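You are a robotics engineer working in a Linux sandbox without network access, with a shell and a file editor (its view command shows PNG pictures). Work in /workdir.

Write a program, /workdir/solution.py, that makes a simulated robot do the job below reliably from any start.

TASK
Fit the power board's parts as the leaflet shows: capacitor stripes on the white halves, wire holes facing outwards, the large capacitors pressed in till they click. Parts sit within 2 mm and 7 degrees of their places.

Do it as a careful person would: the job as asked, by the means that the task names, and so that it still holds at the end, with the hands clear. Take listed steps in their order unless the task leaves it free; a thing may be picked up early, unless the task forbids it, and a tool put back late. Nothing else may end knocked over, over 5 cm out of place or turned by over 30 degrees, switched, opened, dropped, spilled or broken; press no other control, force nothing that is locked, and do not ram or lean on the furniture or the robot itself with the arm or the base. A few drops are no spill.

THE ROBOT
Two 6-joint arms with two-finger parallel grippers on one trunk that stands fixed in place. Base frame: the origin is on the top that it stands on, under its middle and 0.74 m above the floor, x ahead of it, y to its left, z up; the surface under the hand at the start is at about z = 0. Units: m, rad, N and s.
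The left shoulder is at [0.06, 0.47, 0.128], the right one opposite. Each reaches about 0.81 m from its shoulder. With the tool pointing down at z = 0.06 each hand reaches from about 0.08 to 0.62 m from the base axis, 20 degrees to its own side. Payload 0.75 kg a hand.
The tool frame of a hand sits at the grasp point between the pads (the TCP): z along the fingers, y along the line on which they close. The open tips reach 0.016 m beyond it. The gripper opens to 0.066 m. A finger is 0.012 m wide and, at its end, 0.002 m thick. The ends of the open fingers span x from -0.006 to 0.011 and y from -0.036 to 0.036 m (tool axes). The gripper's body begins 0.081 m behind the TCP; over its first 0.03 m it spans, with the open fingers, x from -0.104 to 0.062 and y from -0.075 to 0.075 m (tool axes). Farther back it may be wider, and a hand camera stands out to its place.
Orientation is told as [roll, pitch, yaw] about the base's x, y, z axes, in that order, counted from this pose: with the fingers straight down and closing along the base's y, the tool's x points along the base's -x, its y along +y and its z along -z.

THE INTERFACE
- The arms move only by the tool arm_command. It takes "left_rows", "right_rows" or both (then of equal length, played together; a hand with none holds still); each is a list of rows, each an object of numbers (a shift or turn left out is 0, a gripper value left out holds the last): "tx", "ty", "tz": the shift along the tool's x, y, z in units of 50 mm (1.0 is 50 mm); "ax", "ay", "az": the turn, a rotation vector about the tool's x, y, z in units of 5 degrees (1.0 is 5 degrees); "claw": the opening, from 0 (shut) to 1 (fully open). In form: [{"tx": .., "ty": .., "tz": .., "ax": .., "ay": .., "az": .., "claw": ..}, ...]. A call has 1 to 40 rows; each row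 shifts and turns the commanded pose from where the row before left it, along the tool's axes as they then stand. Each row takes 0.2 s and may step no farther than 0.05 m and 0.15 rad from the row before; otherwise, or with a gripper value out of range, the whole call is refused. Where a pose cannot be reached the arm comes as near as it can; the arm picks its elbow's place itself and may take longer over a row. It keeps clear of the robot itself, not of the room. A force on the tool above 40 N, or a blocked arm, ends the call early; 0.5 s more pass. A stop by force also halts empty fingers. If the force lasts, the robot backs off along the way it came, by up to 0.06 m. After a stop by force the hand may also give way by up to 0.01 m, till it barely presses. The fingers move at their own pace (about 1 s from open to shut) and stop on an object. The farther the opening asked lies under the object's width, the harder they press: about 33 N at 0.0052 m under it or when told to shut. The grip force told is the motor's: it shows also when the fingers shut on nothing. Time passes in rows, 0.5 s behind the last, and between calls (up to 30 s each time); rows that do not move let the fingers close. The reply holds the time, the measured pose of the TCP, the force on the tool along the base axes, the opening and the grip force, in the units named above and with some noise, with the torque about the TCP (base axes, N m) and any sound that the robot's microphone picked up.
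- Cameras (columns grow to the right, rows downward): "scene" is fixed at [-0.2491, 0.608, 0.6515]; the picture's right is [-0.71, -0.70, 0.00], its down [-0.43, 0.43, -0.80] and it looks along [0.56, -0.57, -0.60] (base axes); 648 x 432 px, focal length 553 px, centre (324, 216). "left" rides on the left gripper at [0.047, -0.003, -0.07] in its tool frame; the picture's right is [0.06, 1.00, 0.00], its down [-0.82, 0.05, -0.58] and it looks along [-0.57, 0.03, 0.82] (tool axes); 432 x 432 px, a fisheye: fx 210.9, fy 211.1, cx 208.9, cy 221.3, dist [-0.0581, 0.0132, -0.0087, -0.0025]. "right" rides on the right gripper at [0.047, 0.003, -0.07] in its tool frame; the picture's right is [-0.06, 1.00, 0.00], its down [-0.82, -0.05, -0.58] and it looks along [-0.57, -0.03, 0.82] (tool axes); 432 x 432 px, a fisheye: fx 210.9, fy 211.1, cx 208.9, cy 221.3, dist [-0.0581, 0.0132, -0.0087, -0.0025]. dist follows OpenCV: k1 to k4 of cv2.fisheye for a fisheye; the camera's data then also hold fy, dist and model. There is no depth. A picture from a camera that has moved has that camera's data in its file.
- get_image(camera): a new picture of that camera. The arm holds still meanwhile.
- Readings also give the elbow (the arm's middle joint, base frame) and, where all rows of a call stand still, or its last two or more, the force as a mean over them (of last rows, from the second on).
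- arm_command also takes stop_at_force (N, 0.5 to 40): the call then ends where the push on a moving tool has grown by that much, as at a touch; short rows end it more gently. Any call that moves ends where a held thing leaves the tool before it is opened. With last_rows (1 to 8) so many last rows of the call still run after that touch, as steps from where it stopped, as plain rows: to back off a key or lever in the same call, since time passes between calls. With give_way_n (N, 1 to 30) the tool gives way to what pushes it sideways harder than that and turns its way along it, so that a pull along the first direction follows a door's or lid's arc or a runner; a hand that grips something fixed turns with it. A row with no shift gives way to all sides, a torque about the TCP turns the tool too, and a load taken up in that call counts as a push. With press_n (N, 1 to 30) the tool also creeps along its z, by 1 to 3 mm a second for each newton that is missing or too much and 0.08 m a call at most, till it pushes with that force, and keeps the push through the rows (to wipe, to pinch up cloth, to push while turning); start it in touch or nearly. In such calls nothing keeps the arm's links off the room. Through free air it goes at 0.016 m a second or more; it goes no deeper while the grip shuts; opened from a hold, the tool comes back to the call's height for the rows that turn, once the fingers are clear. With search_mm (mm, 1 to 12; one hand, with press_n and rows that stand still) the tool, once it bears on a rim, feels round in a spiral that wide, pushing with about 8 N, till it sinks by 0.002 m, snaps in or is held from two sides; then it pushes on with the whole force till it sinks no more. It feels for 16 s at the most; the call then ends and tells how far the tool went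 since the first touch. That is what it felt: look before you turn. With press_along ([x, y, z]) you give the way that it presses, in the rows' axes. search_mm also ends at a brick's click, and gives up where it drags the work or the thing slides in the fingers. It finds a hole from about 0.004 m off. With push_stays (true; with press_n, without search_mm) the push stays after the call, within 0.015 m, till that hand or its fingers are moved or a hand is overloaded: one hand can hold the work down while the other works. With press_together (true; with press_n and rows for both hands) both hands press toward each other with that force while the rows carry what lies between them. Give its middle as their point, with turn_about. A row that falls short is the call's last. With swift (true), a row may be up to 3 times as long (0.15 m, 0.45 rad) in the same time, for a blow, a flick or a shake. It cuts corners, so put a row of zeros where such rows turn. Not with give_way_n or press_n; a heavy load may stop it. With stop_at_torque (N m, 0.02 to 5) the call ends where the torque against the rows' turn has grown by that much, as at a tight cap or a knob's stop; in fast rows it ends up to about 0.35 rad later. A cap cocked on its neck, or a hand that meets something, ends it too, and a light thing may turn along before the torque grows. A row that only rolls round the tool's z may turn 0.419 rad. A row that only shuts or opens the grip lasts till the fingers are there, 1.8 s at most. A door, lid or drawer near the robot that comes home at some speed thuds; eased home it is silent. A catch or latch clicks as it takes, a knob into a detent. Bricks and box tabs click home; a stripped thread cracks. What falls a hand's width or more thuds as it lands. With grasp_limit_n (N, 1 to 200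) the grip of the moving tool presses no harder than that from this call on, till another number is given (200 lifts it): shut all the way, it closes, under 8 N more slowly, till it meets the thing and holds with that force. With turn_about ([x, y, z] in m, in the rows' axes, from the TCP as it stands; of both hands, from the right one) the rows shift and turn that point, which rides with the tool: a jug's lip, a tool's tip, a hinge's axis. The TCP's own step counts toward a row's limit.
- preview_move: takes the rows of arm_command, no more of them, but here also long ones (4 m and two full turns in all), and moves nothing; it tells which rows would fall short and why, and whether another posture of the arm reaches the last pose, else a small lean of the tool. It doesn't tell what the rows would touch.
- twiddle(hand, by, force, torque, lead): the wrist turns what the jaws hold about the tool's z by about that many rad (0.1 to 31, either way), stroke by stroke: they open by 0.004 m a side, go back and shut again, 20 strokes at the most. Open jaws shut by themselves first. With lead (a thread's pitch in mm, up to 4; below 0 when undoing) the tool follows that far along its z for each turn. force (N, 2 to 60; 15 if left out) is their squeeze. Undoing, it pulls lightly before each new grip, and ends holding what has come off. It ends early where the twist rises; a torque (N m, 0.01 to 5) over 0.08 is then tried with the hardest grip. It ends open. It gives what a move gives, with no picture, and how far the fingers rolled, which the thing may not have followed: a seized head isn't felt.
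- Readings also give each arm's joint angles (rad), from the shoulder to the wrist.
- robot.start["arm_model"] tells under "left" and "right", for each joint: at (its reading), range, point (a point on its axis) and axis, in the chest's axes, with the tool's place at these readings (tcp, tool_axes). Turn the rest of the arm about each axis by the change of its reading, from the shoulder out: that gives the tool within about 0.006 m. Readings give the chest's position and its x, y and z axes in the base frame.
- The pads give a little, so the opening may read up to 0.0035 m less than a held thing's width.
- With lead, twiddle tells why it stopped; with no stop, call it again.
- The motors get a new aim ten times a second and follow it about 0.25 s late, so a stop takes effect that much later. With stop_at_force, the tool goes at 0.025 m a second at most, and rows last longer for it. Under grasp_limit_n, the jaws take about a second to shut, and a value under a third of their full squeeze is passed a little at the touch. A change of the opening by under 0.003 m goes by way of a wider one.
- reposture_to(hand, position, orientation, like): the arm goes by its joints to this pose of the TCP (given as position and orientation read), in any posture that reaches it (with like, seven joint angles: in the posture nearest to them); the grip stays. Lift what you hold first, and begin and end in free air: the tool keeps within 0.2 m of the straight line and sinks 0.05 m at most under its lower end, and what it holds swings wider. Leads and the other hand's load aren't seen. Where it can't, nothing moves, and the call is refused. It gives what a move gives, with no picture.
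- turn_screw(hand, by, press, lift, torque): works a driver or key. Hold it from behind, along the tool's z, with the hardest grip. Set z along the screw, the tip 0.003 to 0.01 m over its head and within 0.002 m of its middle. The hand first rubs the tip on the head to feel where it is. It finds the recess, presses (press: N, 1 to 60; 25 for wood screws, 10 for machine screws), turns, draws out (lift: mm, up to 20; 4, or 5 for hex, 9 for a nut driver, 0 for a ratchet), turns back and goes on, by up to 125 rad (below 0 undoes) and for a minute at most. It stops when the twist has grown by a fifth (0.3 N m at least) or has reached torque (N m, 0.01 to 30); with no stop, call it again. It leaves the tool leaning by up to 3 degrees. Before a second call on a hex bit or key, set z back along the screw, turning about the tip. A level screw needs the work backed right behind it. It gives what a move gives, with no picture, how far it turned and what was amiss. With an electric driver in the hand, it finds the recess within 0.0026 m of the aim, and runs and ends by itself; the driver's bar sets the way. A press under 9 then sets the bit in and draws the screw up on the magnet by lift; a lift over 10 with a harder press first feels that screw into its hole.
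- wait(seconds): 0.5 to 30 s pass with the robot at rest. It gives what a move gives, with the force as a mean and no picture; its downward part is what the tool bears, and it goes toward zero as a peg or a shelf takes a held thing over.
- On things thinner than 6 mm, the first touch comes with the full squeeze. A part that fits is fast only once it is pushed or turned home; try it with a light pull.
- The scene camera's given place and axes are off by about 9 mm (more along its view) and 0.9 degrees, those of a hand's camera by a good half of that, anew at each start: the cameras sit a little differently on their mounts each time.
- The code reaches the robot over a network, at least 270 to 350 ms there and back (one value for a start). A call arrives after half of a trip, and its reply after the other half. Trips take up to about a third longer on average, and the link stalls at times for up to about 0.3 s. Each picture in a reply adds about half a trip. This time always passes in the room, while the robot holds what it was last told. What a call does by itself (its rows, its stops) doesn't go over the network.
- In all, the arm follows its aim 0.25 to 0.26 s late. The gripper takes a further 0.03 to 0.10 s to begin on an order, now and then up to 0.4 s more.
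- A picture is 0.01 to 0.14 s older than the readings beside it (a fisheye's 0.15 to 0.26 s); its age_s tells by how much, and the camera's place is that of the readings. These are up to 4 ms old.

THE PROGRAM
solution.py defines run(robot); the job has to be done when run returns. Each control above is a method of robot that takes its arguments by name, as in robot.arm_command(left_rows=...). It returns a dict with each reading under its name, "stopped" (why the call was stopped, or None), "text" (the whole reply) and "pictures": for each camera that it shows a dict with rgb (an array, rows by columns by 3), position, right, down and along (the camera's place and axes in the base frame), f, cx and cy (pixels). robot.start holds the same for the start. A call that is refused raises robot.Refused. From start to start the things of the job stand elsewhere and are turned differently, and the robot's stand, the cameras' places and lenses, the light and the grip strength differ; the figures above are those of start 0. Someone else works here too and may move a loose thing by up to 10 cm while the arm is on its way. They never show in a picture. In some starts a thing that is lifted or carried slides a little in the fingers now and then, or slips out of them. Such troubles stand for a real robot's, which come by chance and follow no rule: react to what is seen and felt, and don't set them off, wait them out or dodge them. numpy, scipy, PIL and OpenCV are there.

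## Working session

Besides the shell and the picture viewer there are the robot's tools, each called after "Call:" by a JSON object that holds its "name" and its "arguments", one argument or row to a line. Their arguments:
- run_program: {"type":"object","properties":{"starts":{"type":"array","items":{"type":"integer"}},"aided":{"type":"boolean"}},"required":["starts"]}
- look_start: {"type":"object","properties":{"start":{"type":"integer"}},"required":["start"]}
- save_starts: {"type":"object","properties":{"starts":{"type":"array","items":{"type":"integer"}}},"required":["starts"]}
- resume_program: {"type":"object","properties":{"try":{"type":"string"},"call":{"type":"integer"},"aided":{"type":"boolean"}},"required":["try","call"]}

Start 0 reads:
clock: 0.0
left_position: [0.3092, 0.2822, 0.3002]
left_orientation: [0.009, 0.011, 0.0]
left_contact_force: [-0.5, 0.0, -0.4]
left_wrist_torque: [0.0, -0.03, 0.0]
left_grip_width: 0.066
left_grip_force: 0.1
left_joint angles: [0.646, -0.122, 0.0, 1.47, -0.002, 1.81, 0.646]
left_elbow: [0.078, 0.4569, 0.4331]
right_position: [0.2878, -0.0191, 0.2363]
right_orientation: [-0.014, 0.009, 0.005]
right_contact_force: [0.6, 0.3, 0.3]
right_wrist_torque: [0.0, -0.02, 0.04]
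right_grip_width: 0.066
right_grip_force: 0.1
right_joint angles: [1.101, 0.635, 0.0, 0.588, 0.002, 1.934, 1.098]
right_elbow: [0.1619, -0.2679, 0.334]
chest position: [-0.0001, 0.0002, 0.128]
chest axes: [[1.0, 0.0004, 0.0], [-0.0004, 1.0, 0.0], [0.0, 0.0, 1.0]]
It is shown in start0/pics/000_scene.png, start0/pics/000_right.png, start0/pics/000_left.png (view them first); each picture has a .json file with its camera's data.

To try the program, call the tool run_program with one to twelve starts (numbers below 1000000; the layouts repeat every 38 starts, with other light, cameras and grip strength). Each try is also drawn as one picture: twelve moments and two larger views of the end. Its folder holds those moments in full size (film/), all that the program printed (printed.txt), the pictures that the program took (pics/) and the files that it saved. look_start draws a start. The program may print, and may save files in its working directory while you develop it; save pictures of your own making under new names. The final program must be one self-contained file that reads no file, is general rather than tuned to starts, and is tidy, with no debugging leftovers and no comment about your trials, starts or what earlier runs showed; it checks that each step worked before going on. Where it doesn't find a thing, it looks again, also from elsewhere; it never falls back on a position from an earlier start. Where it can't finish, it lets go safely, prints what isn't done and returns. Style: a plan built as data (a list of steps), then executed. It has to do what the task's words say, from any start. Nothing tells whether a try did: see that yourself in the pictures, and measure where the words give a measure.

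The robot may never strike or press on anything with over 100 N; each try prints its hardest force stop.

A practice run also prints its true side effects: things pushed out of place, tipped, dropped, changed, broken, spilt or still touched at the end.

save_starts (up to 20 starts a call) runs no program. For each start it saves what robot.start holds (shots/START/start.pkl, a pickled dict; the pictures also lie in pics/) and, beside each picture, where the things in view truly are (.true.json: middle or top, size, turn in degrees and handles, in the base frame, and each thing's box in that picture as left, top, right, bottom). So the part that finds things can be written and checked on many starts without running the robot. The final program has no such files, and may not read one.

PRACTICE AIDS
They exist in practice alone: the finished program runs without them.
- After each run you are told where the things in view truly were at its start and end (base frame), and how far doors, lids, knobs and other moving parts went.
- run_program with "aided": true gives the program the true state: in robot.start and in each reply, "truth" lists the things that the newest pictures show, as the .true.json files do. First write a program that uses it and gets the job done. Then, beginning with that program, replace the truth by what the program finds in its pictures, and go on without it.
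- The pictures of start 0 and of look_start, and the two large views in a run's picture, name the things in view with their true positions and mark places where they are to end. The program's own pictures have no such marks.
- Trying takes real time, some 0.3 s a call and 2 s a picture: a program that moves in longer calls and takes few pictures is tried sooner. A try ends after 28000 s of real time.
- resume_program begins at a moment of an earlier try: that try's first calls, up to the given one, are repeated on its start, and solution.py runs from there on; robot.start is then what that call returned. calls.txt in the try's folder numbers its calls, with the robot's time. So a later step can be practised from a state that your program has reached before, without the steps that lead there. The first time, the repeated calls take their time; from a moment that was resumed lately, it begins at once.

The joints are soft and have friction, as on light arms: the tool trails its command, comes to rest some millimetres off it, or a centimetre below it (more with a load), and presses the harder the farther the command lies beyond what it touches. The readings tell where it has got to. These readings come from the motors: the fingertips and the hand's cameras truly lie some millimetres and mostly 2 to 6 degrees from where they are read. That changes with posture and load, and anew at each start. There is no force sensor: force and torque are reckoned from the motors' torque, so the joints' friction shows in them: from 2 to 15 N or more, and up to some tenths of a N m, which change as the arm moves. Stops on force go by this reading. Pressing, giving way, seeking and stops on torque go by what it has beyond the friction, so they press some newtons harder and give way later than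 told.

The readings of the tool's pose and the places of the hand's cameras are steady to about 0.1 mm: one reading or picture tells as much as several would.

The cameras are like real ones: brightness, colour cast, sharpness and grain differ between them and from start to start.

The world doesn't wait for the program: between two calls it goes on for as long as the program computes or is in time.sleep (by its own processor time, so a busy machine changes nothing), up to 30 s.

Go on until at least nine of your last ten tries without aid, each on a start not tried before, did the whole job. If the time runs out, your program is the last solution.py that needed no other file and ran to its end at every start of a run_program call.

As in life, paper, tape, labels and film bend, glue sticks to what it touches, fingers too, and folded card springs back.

```bash
cd /workdir; ls -laR . | head -50; cat start0/pics/*.json; nproc; free -g
```

```text
.:
total 16
drwxr-xr-x  4 agent agent 4096 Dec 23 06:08 .
drwxr-xr-x 22 root  root  4096 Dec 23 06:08 ..
drwxr-xr-x  2 agent agent 4096 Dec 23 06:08 pics
drwxr-xr-x  3 agent agent 4096 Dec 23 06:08 start0

./pics:
total 8
drwxr-xr-x 2 agent agent 4096 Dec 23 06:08 .
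drwxr-xr-x 4 agent agent 4096 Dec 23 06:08 ..

./start0:
total 12
drwxr-xr-x 3 agent agent 4096 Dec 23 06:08 .
drwxr-xr-x 4 agent agent 4096 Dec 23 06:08 ..
drwxr-xr-x 2 agent agent 4096 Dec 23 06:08 pics

./start0/pics:
total 980
drwxr-xr-x 2 agent agent   4096 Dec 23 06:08 .
drwxr-xr-x 3 agent agent   4096 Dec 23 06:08 ..
-rw-r--r-- 1 agent agent    273 Jan  1  1970 000_left.json
-rw-r--r-- 1 agent agent 243709 Jan  1  1970 000_left.png
-rw-r--r-- 1 agent agent    277 Jan  1  1970 000_right.json
-rw-r--r-- 1 agent agent 303065 Jan  1  1970 000_right.png
-rw-r--r-- 1 agent agent    198 Jan  1  1970 000_scene.json
-rw-r--r-- 1 agent agent 431149 Jan  1  1970 000_scene.png
{"position": [0.262, 0.2791, 0.3706], "right": [-0.0594, 0.9982, 0.0086], "down": [0.8223, 0.044, 0.5674], "along": [0.566, 0.0408, -0.8234], "f": 210.9, "cx": 208.9, "cy": 221.3, "fy": 211.1, "dist": [-0.0581, 0.0132, -0.0087, -0.0025], "model": "fisheye", "age_s": 0.186}{"position": [0.2409, -0.0163, 0.3052], "right": [0.0555, 0.9983, -0.0156], "down": [0.8213, -0.0367, 0.5692], "along": [0.5678, -0.0443, -0.822], "f": 210.9, "cx": 208.9, "cy": 221.3, "fy": 211.1, "dist": [-0.0581, 0.0132, -0.0087, -0.0025], "model": "fisheye", "age_s": 0.22}{"position": [-0.2491, 0.608, 0.6515], "right": [-0.7107, -0.7035, 0.0], "down": [-0.4256, 0.4299, -0.7963], "along": [0.5602, -0.5659, -0.605], "f": 553.3, "cx": 324.0, "cy": 216.0, "age_s": 0.099}2
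               total        used        free      shared  buff/cache   available
Mem:               3           0           3           0           0           3
Swap:              0           0           0
```

View /workdir/start0/pics/000_scene.png

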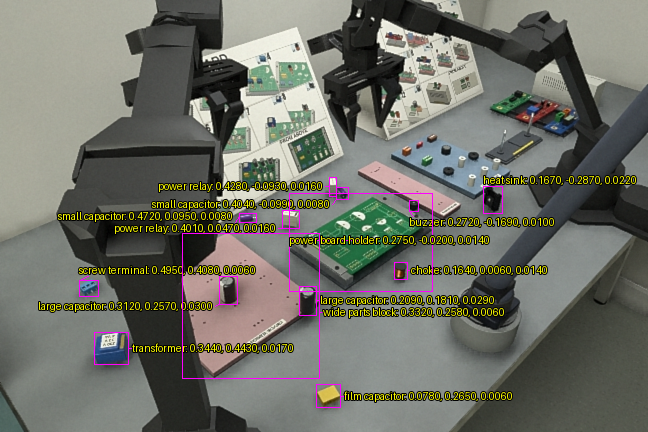

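View /workdir/start0/pics/000_right.png

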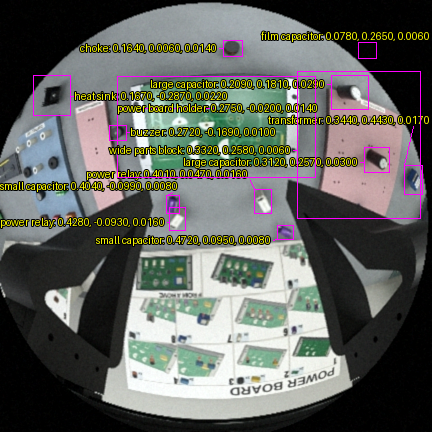

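View /workdir/start0/pics/000_left.png

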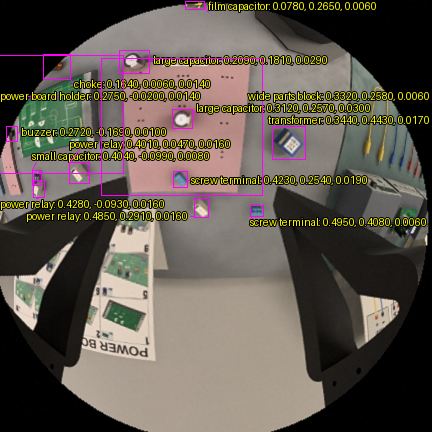

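Call:
{"name": "save_starts", "arguments": {
  "starts": [0,1,2,3,4,5,6,7,8,9,10,11,12,13,14,15,16,17,18,19]
}}

```text
shots/0: start.pkl, pics/000_scene.true.json, pics/000_right.true.json, pics/000_left.true.json
shots/1: start.pkl, pics/000_scene.true.json, pics/000_right.true.json, pics/000_left.true.json
shots/2: start.pkl, pics/000_scene.true.json, pics/000_right.true.json, pics/000_left.true.json
shots/3: start.pkl, pics/000_scene.true.json, pics/000_right.true.json, pics/000_left.true.json
shots/4: start.pkl, pics/000_scene.true.json, pics/000_right.true.json, pics/000_left.true.json
shots/5: start.pkl, pics/000_scene.true.json, pics/000_right.true.json, pics/000_left.true.json
shots/6: start.pkl, pics/000_scene.true.json, pics/000_right.true.json, pics/000_left.true.json
shots/7: start.pkl, pics/000_scene.true.json, pics/000_right.true.json, pics/000_left.true.json
shots/8: start.pkl, pics/000_scene.true.json, pics/000_right.true.json, pics/000_left.true.json
shots/9: start.pkl, pics/000_scene.true.json, pics/000_right.true.json, pics/000_left.true.json
shots/10: start.pkl, pics/000_scene.true.json, pics/000_right.true.json, pics/000_left.true.json
shots/11: start.pkl, pics/000_scene.true.json, pics/000_right.true.json, pics/000_left.true.json
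shots/12: start.pkl, pics/000_scene.true.json, pics/000_right.true.json, pics/000_left.true.json
shots/13: start.pkl, pics/000_scene.true.json, pics/000_right.true.json, pics/000_left.true.json
shots/14: start.pkl, pics/000_scene.true.json, pics/000_right.true.json, pics/000_left.true.json
shots/15: start.pkl, pics/000_scene.true.json, pics/000_right.true.json, pics/000_left.true.json
shots/16: start.pkl, pics/000_scene.true.json, pics/000_right.true.json, pics/000_left.true.json
shots/17: start.pkl, pics/000_scene.true.json, pics/000_right.true.json, pics/000_left.true.json
shots/18: start.pkl, pics/000_scene.true.json, pics/000_right.true.json, pics/000_left.true.json
shots/19: start.pkl, pics/000_scene.true.json, pics/000_right.true.json, pics/000_left.true.json
```

```bash
cd /workdir; ls shots/0 shots/0/pics; cat shots/0/pics/000_scene.true.json; python3 -c "
import pickle
d=pickle.load(open('shots/0/start.pkl','rb'))
for k,v in d.items():
    if k=='pictures':
        for c,p in v.items(): print(c,{a:(b if a!='rgb' else b.shape) for a,b in p.items()})
    else: print(k,repr(v))
"; python3 -V; pip list 2>/dev/null; which gcc g++ cc
```

```text
shots/0:
pics
start.pkl

shots/0/pics:
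000_left.json
000_left.png
000_left.true.json
000_right.json
000_right.png
000_right.true.json
000_scene.json
000_scene.png
000_scene.true.json
{"time_s": 0.0, "things": [{"name": "buzzer", "centre": [0.272, -0.169, 0.01], "size": [0.018, 0.018, 0.02], "yaw": -128.0, "tilt": 0, "foot_top_z": [0.0, 0.02], "box": [409, 200, 418, 211]}, {"name": "film capacitor", "centre": [0.078, 0.265, 0.006], "size": [0.026, 0.011, 0.025], "yaw": -108.0, "tilt": 90, "foot_top_z": [0.0, 0.011], "box": [316, 384, 340, 407]}, {"name": "screw terminal", "centre": [0.495, 0.408, 0.006], "size": [0.023, 0.012, 0.023], "yaw": -89.0, "tilt": 90, "foot_top_z": [0.0, 0.013], "box": [79, 280, 98, 296]}, {"name": "screw terminal", "centre": [0.423, 0.254, 0.019], "size": [0.023, 0.012, 0.023], "yaw": 36.0, "tilt": 2, "foot_top_z": [0.007, 0.031]}, {"name": "choke", "centre": [0.164, 0.006, 0.014], "size": [0.02, 0.02, 0.028], "yaw": 80.0, "tilt": 0, "foot_top_z": [0.0, 0.028], "box": [394, 262, 407, 279]}, {"name": "small capacitor", "centre": [0.404, -0.099, 0.008], "size": [0.016, 0.016, 0.031], "yaw": 71.0, "tilt": 90, "foot_top_z": [-0.002, 0.017], "box": [336, 187, 348, 199]}, {"name": "small capacitor", "centre": [0.472, 0.095, 0.008], "size": [0.016, 0.016, 0.031], "yaw": -31.0, "tilt": 90, "foot_top_z": [0.0, 0.016], "box": [239, 213, 256, 222]}, {"name": "power relay", "centre": [0.428, -0.093, 0.016], "size": [0.013, 0.029, 0.031], "yaw": -129.0, "tilt": 0, "foot_top_z": [0.0, 0.031], "box": [329, 177, 336, 196]}, {"name": "power relay", "centre": [0.401, 0.047, 0.016], "size": [0.013, 0.029, 0.031], "yaw": 122.0, "tilt": 0, "foot_top_z": [0.0, 0.031], "box": [282, 210, 299, 228]}, {"name": "power relay", "centre": [0.485, 0.291, 0.016], "size": [0.013, 0.029, 0.031], "yaw": 133.0, "tilt":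 0, "foot_top_z": [0.0, 0.031]}, {"name": "transformer", "centre": [0.344, 0.443, 0.017], "size": [0.041, 0.035, 0.034], "yaw": 58.0, "tilt": 0, "foot_top_z": [0.0, 0.034], "box": [94, 332, 128, 364]}, {"name": "heat sink", "centre": [0.167, -0.287, 0.022], "size": [0.035, 0.013, 0.044], "yaw": 161.0, "tilt": 0, "foot_top_z": [0.0, 0.044], "box": [483, 186, 502, 213]}, {"name": "large capacitor", "centre": [0.312, 0.257, 0.03], "size": [0.025, 0.025, 0.046], "yaw": 82.0, "tilt": 0, "foot_top_z": [0.007, 0.053], "box": [219, 276, 237, 304]}, {"name": "large capacitor", "centre": [0.209, 0.181, 0.029], "size": [0.025, 0.025, 0.046], "yaw": 27.0, "tilt": 2, "foot_top_z": [0.005, 0.053], "box": [299, 286, 316, 315]}, {"name": "power board holder", "centre": [0.275, -0.02, 0.014], "size": [0.24, 0.144, 0.028], "yaw": -90.0, "tilt": 0, "foot_top_z": [0.0, 0.028], "box": [289, 193, 432, 291]}, {"name": "wide parts block", "centre": [0.332, 0.258, 0.006], "size": [0.205, 0.245, 0.012], "yaw": -90.0, "tilt": 0, "foot_top_z": [0.0, 0.012], "box": [182, 233, 319, 378]}]}stopped None
text 'clock: 0.0\nleft_position: [0.3092, 0.2822, 0.3002]\nleft_orientation: [0.009, 0.011, 0.0]\nleft_contact_force: [-0.5, 0.0, -0.4]\nleft_wrist_torque: [0.0, -0.03, 0.0]\nleft_grip_width: 0.066\nleft_grip_force: 0.1\nleft_joint angles: [0.646, -0.122, 0.0, 1.47, -0.002, 1.81, 0.646]\nleft_elbow: [0.078, 0.4569, 0.4331]\nright_position: [0.2878, -0.0191, 0.2363]\nright_orientation: [-0.014, 0.009, 0.005]\nright_contact_force: [0.6, 0.3, 0.3]\nright_wrist_torque: [0.0, -0.02, 0.04]\nright_grip_width: 0.066\nright_grip_force: 0.1\nright_joint angles: [1.101, 0.635, 0.0, 0.588, 0.002, 1.934, 1.098]\nright_elbow: [0.1619, -0.2679, 0.334]\nchest position: [-0.0001, 0.0002, 0.128]\nchest axes: [[1.0, 0.0004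, 0.0], [-0.0004, 1.0, 0.0], [0.0, 0.0, 1.0]]'
clock 0.0
left_position [0.3092, 0.2822, 0.3002]
left_orientation [0.009, 0.011, 0.0]
left_contact_force [-0.5, 0.0, -0.4]
left_wrist_torque [0.0, -0.03, 0.0]
left_grip_width 0.066
left_grip_force 0.1
left_joint angles [0.646, -0.122, 0.0, 1.47, -0.002, 1.81, 0.646]
left_elbow [0.078, 0.4569, 0.4331]
right_position [0.2878, -0.0191, 0.2363]
right_orientation [-0.014, 0.009, 0.005]
right_contact_force [0.6, 0.3, 0.3]
right_wrist_torque [0.0, -0.02, 0.04]
right_grip_width 0.066
right_grip_force 0.1
right_joint angles [1.101, 0.635, 0.0, 0.588, 0.002, 1.934, 1.098]
right_elbow [0.1619, -0.2679, 0.334]
chest position [-0.0001, 0.0002, 0.128]
chest axes [[1.0, 0.0004, 0.0], [-0.0004, 1.0, 0.0], [0.0, 0.0, 1.0]]
scene {'position': array([-0.2491,  0.608 ,  0.6515]), 'right': array([-0.7107, -0.7035,  0.    ]), 'down': array([-0.4256,  0.4299, -0.7963]), 'along': array([ 0.5602, -0.5659, -0.605 ]), 'f': 553.3, 'cx': 324.0, 'cy': 216.0, 'age_s': 0.099, 'rgb': (432, 648, 3)}
right {'position': array([ 0.2409, -0.0163,  0.3052]), 'right': array([ 0.0555,  0.9983, -0.0156]), 'down': array([ 0.8213, -0.0367,  0.5692]), 'along': array([ 0.5678, -0.0443, -0.822 ]), 'f': 210.9, 'cx': 208.9, 'cy': 221.3, 'fy': 211.1, 'dist': array([-0.0581,  0.0132, -0.0087, -0.0025]), 'model': 'fisheye', 'age_s': 0.22, 'rgb': (432, 432, 3)}
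left {'position': array([0.262 , 0.2791, 0.3706]), 'right': array([-0.0594,  0.9982,  0.0086]), 'down': array([0.8223, 0.044 , 0.5674]), 'along': array([ 0.566 ,  0.0408, -0.8234]), 'f': 210.9, 'cx': 208.9, 'cy': 221.3, 'fy': 211.1, 'dist': array([-0.0581,  0.0132, -0.0087, -0.0025]), 'model': 'fisheye', 'age_s': 0.186, 'rgb': (432, 432, 3)}
arm_model {'left': {'at': [0.64647, -0.12305, 0.0, 1.46922, -0.00087, 1.80921, 0.64525], 'range': [[-3.05433, 3.05433], [-1.81514, 1.22173], [0.0, 0.0], [0.03491, 3.10669], [-3.05433, 3.05433], [-1.8326, 2.19911], [-3.05433, 3.05433]], 'point': [[0.06, 0.47, -0.048], [0.06, 0.47, 0.0], [0.06, 0.47, 0.0], [0.0778, 0.4566, 0.3051], [0.2334, 0.3391, 0.3496], [0.3112, 0.2804, 0.3719], [0.3101, 0.2814, 0.2672]], 'axis': [[0.0, 0.0, -1.0], [0.6024, 0.7982, 0.0], [0.0, 0.0, 0.0], [0.6024, 0.7982, 0.0], [-0.7782, 0.5872, -0.2227], [0.6022, 0.7984, 0.0009], [0.0104, -0.009, 0.9999]], 'slides': [False, False, False, False, False, False, False], 'tcp': [0.3092, 0.2822, 0.1722], 'tool_axes': [[-1.0, 0.0001, 0.0096], [0.0002, 1.0, 0.009], [-0.0096, 0.009, -0.9999]]}, 'right': {'at': [1.10218, 0.6353, 0.0, 0.5887, 0.0014, 1.93435, 1.09711], 'range': [[-3.05433, 3.05433], [-1.81514, 1.22173], [0.0, 0.0], [0.03491, 3.10669], [-3.05433, 3.05433], [-1.8326, 2.19911], [-3.05433, 3.05433]], 'point': [[0.06, -0.47, -0.048], [0.06, -0.47, 0.0], [0.06, -0.47, 0.0], [0.1621, -0.2684, 0.2061], [0.247, -0.1006, 0.2741], [0.2895, -0.0167, 0.3081], [0.2886, -0.0182, 0.2034]], 'axis': [[0.0, 0.0, 1.0], [-0.8922, 0.4517, 0.0], [0.0, 0.0, 0.0], [-0.8922, 0.4517, 0.0], [0.4248, 0.8391, 0.3398], [-0.8924, 0.4513, 0.0013], [-0.0088, -0.0145, -0.9999]], 'slides': [False, False, False, False, False, False, False], 'tcp': [0.2878, -0.0196, 0.1084], 'tool_axes': [[-1.0,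 -0.0046, 0.0081], [-0.0048, 0.9999, -0.0144], [-0.008, -0.0145, -0.9999]]}}
Python 3.13.15which: no gcc in (/usr/local/sbin:/usr/local/bin:/usr/sbin:/usr/bin:/sbin:/bin)
which: no g++ in (/usr/local/sbin:/usr/local/bin:/usr/sbin:/usr/bin:/sbin:/bin)
which: no cc in (/usr/local/sbin:/usr/local/bin:/usr/sbin:/usr/bin:/sbin:/bin)
```

Call:
{"name": "save_starts", "arguments": {
  "starts": [20,21,22,23,24,25,26,27,28,29,30,31,32,33,34,35,36,37]
}}

```text
shots/20: start.pkl, pics/000_scene.true.json, pics/000_right.true.json, pics/000_left.true.json
shots/21: start.pkl, pics/000_scene.true.json, pics/000_right.true.json, pics/000_left.true.json
shots/22: start.pkl, pics/000_scene.true.json, pics/000_right.true.json, pics/000_left.true.json
shots/23: start.pkl, pics/000_scene.true.json, pics/000_right.true.json, pics/000_left.true.json
shots/24: start.pkl, pics/000_scene.true.json, pics/000_right.true.json, pics/000_left.true.json
shots/25: start.pkl, pics/000_scene.true.json, pics/000_right.true.json, pics/000_left.true.json
shots/26: start.pkl, pics/000_scene.true.json, pics/000_right.true.json, pics/000_left.true.json
shots/27: start.pkl, pics/000_scene.true.json, pics/000_right.true.json, pics/000_left.true.json
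shots/28: start.pkl, pics/000_scene.true.json, pics/000_right.true.json, pics/000_left.true.json
shots/29: start.pkl, pics/000_scene.true.json, pics/000_right.true.json, pics/000_left.true.json
shots/30: start.pkl, pics/000_scene.true.json, pics/000_right.true.json, pics/000_left.true.json
shots/31: start.pkl, pics/000_scene.true.json, pics/000_right.true.json, pics/000_left.true.json
shots/32: start.pkl, pics/000_scene.true.json, pics/000_right.true.json, pics/000_left.true.json
shots/33: start.pkl, pics/000_scene.true.json, pics/000_right.true.json, pics/000_left.true.json
shots/34: start.pkl, pics/000_scene.true.json, pics/000_right.true.json, pics/000_left.true.json
shots/35: start.pkl, pics/000_scene.true.json, pics/000_right.true.json, pics/000_left.true.json
shots/36: start.pkl, pics/000_scene.true.json, pics/000_right.true.json, pics/000_left.true.json
shots/37: start.pkl, pics/000_scene.true.json, pics/000_right.true.json, pics/000_left.true.json
```

```bash
cd /workdir; mkdir -p tmp; python3 -c "
import cv2,numpy as np,scipy,PIL
print(cv2.__version__,np.__version__,scipy.__version__)
import pkgutil
print([m.name for m in pkgutil.iter_modules() if 'site-packages' in str(m.module_finder)])
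for s in (0,1):
  for c in ('scene','right','left'):
    im=cv2.imread(f'shots/{s}/pics/000_{c}.png')
    k=2.5 if c=='scene' else 3
    cv2.imwrite(f'tmp/s{s}_{c}.png',cv2.resize(im,None,fx=k,fy=k,interpolation=cv2.INTER_CUBIC))
"; lscpu | head -30
```

```text
4.12.0 2.3.5 1.16.1
['OpenGL', 'PIL', 'absl', 'etils', 'fsspec', 'glfw', 'importlib_resources', 'mujoco', 'numpy', 'scipy', 'typing_extensions', 'zipp']bash: lscpu: command not found
```

View /workdir/tmp/s0_scene.png

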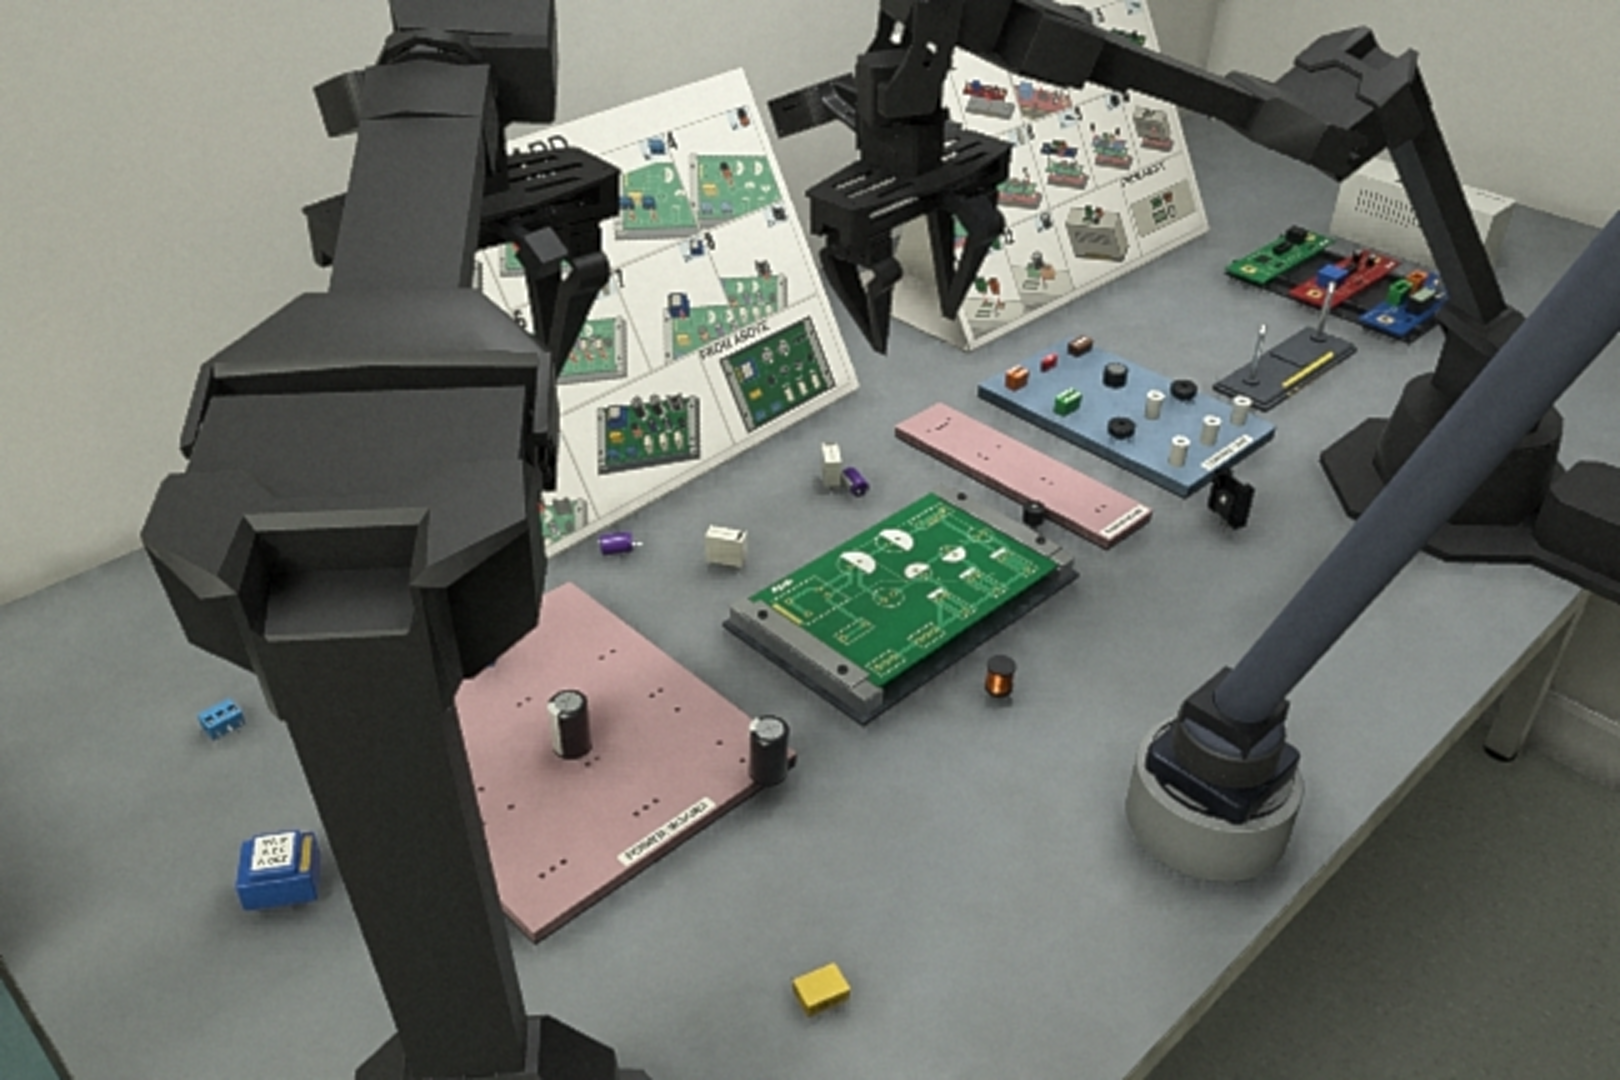

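View /workdir/tmp/s0_right.png

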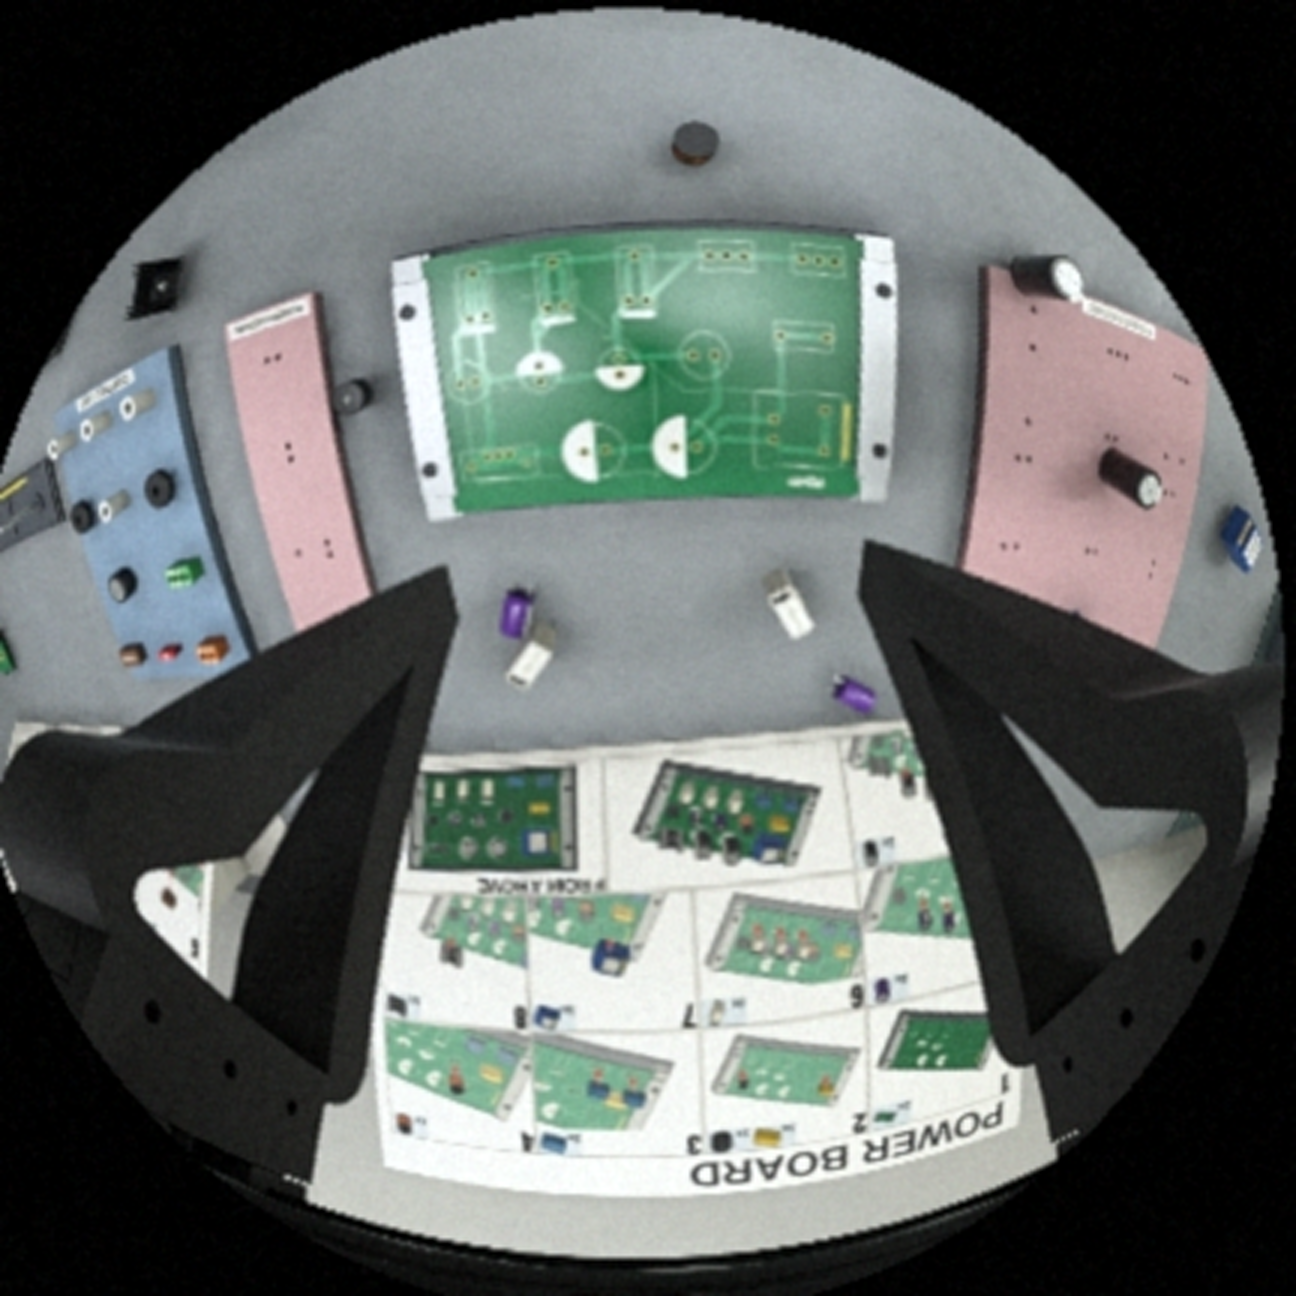

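```bash
cd /workdir; cat > tmp/tr.py <<'E'
import json,glob,sys,pickle
def truth(s):
    out={}
    for c in ('scene','right','left'):
        for t in json.load(open(f'/workdir/shots/{s}/pics/000_{c}.true.json'))['things']:
            out[(t['name'],tuple(t['centre']))]=t
    return list(out.values())
if __name__=='__main__':
  for s in range(38):
    d=pickle.load(open(f'/workdir/shots/{s}/start.pkl','rb'))
    T=truth(s)
    b=[t for t in T if 'holder' in t['name']][0]
    print(s,len(T),'L',d['left_position'],'R',d['right_position'],'board',b['centre'],b['yaw'],[ (t['name'][:6],t['centre'][:2],t['yaw']) for t in T if 'block' in t['name']], 'cam',d['pictures']['scene']['position'])
E
python3 tmp/tr.py; python3 - <<'E'
import sys; sys.path.insert(0,'/workdir/tmp')
from tr import truth
import collections
D=collections.defaultdict(list)
for s in range(38):
    for t in truth(s): D[t['name']].append((s,t))
for n,L in D.items():
    print(n,len(L),set(tuple(t['size']) for s,t in L))
    print('   ',collections.Counter((t['tilt'],t['centre'][2]) for s,t in L))
E
```

```text
0 16 L [0.3092, 0.2822, 0.3002] R [0.2878, -0.0191, 0.2363] board [0.275, -0.02, 0.014] -90.0 [('wide p', [0.332, 0.258], -90.0)] cam [-0.2491  0.608   0.6515]
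buzzer 37 {(0.018, 0.018, 0.02)}
    Counter({(0, 0.01): 32, (0, 0.016): 4, (0, 0.017): 1})
film capacitor 38 {(0.026, 0.011, 0.025)}
    Counter({(90, 0.006): 35, (3, 0.019): 1, (2, 0.019): 1, (0, 0.019): 1})
screw terminal 74 {(0.023, 0.012, 0.023)}
    Counter({(90, 0.006): 70, (0, 0.019): 2, (2, 0.019): 1, (5, 0.017): 1})
choke 38 {(0.02, 0.02, 0.028)}
    Counter({(0, 0.014): 31, (90, 0.01): 5, (0, 0.021): 2})
small capacitor 75 {(0.016, 0.016, 0.031)}
    Counter({(90, 0.008): 69, (0, 0.023): 2, (0, 0.022): 2, (68, 0.011): 1, (46, 0.012): 1})
power relay 114 {(0.013, 0.029, 0.031)}
    Counter({(0, 0.016): 102, (90, 0.007): 4, (0, 0.023): 3, (0, 0.022): 1, (1, 0.023): 1, (17, 0.018): 1, (14, 0.018): 1, (4, 0.021): 1})
transformer 38 {(0.041, 0.035, 0.034)}
    Counter({(0, 0.017): 29, (12, 0.02): 2, (19, 0.019): 1, (33, 0.019): 1, (24, 0.019): 1, (28, 0.019): 1, (13, 0.019): 1, (3, 0.023): 1, (0, 0.023): 1})
heat sink 38 {(0.035, 0.013, 0.044)}
    Counter({(90, 0.007): 32, (0, 0.028): 2, (0, 0.022): 1, (90, 0.016): 1, (44, 0.016): 1, (65, 0.013): 1})
large capacitor 75 {(0.025, 0.025, 0.046)}
    Counter({(90, 0.013): 55, (0, 0.03): 11, (90, 0.012): 3, (0, 0.029): 2, (2, 0.029): 1, (62, 0.018): 1, (79, 0.015): 1, (46, 0.02): 1})
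power board holder 24 {(0.24, 0.144, 0.028)}
    Counter({(0, 0.014): 24})
wide parts block 12 {(0.205, 0.245, 0.012)}
    Counter({(0, 0.006): 12})
clock module 14 {(0.024, 0.014, 0.018)}
    Counter({(0, 0.017): 14})
leaflet 8 {(0.42, 0.193, 0.265)}
    Counter({(0, 0.133): 8})
control knob 9 {(0.022, 0.022, 0.016)}
    Counter({(0, 0.022): 9})
narrow parts block 11 {(0.06, 0.23, 0.012)}
    Counter({(0, 0.006): 11})
blade fuse 3 {(0.019, 0.005, 0.019)}
    Counter({(0, 0.017): 3})Traceback (most recent call last):
  File "/workdir/tmp/tr.py", line 12, in <module>
    b=[t for t in T if 'holder' in t['name']][0]
      ~~~~~~~~~~~~~~~~~~~~~~~~~~~~~~~~~~~~~~~^^^
IndexError: list index out of range
```

```bash
cd /workdir; python3 -c "
import cv2,numpy as np
ims=[cv2.imread(f'shots/{s}/pics/000_scene.png') for s in range(1,10)]
cv2.imwrite('tmp/m.png',np.vstack([np.hstack(ims[i*3:i*3+3]) for i in range(3)]))
"
```

```text
(no output)
```

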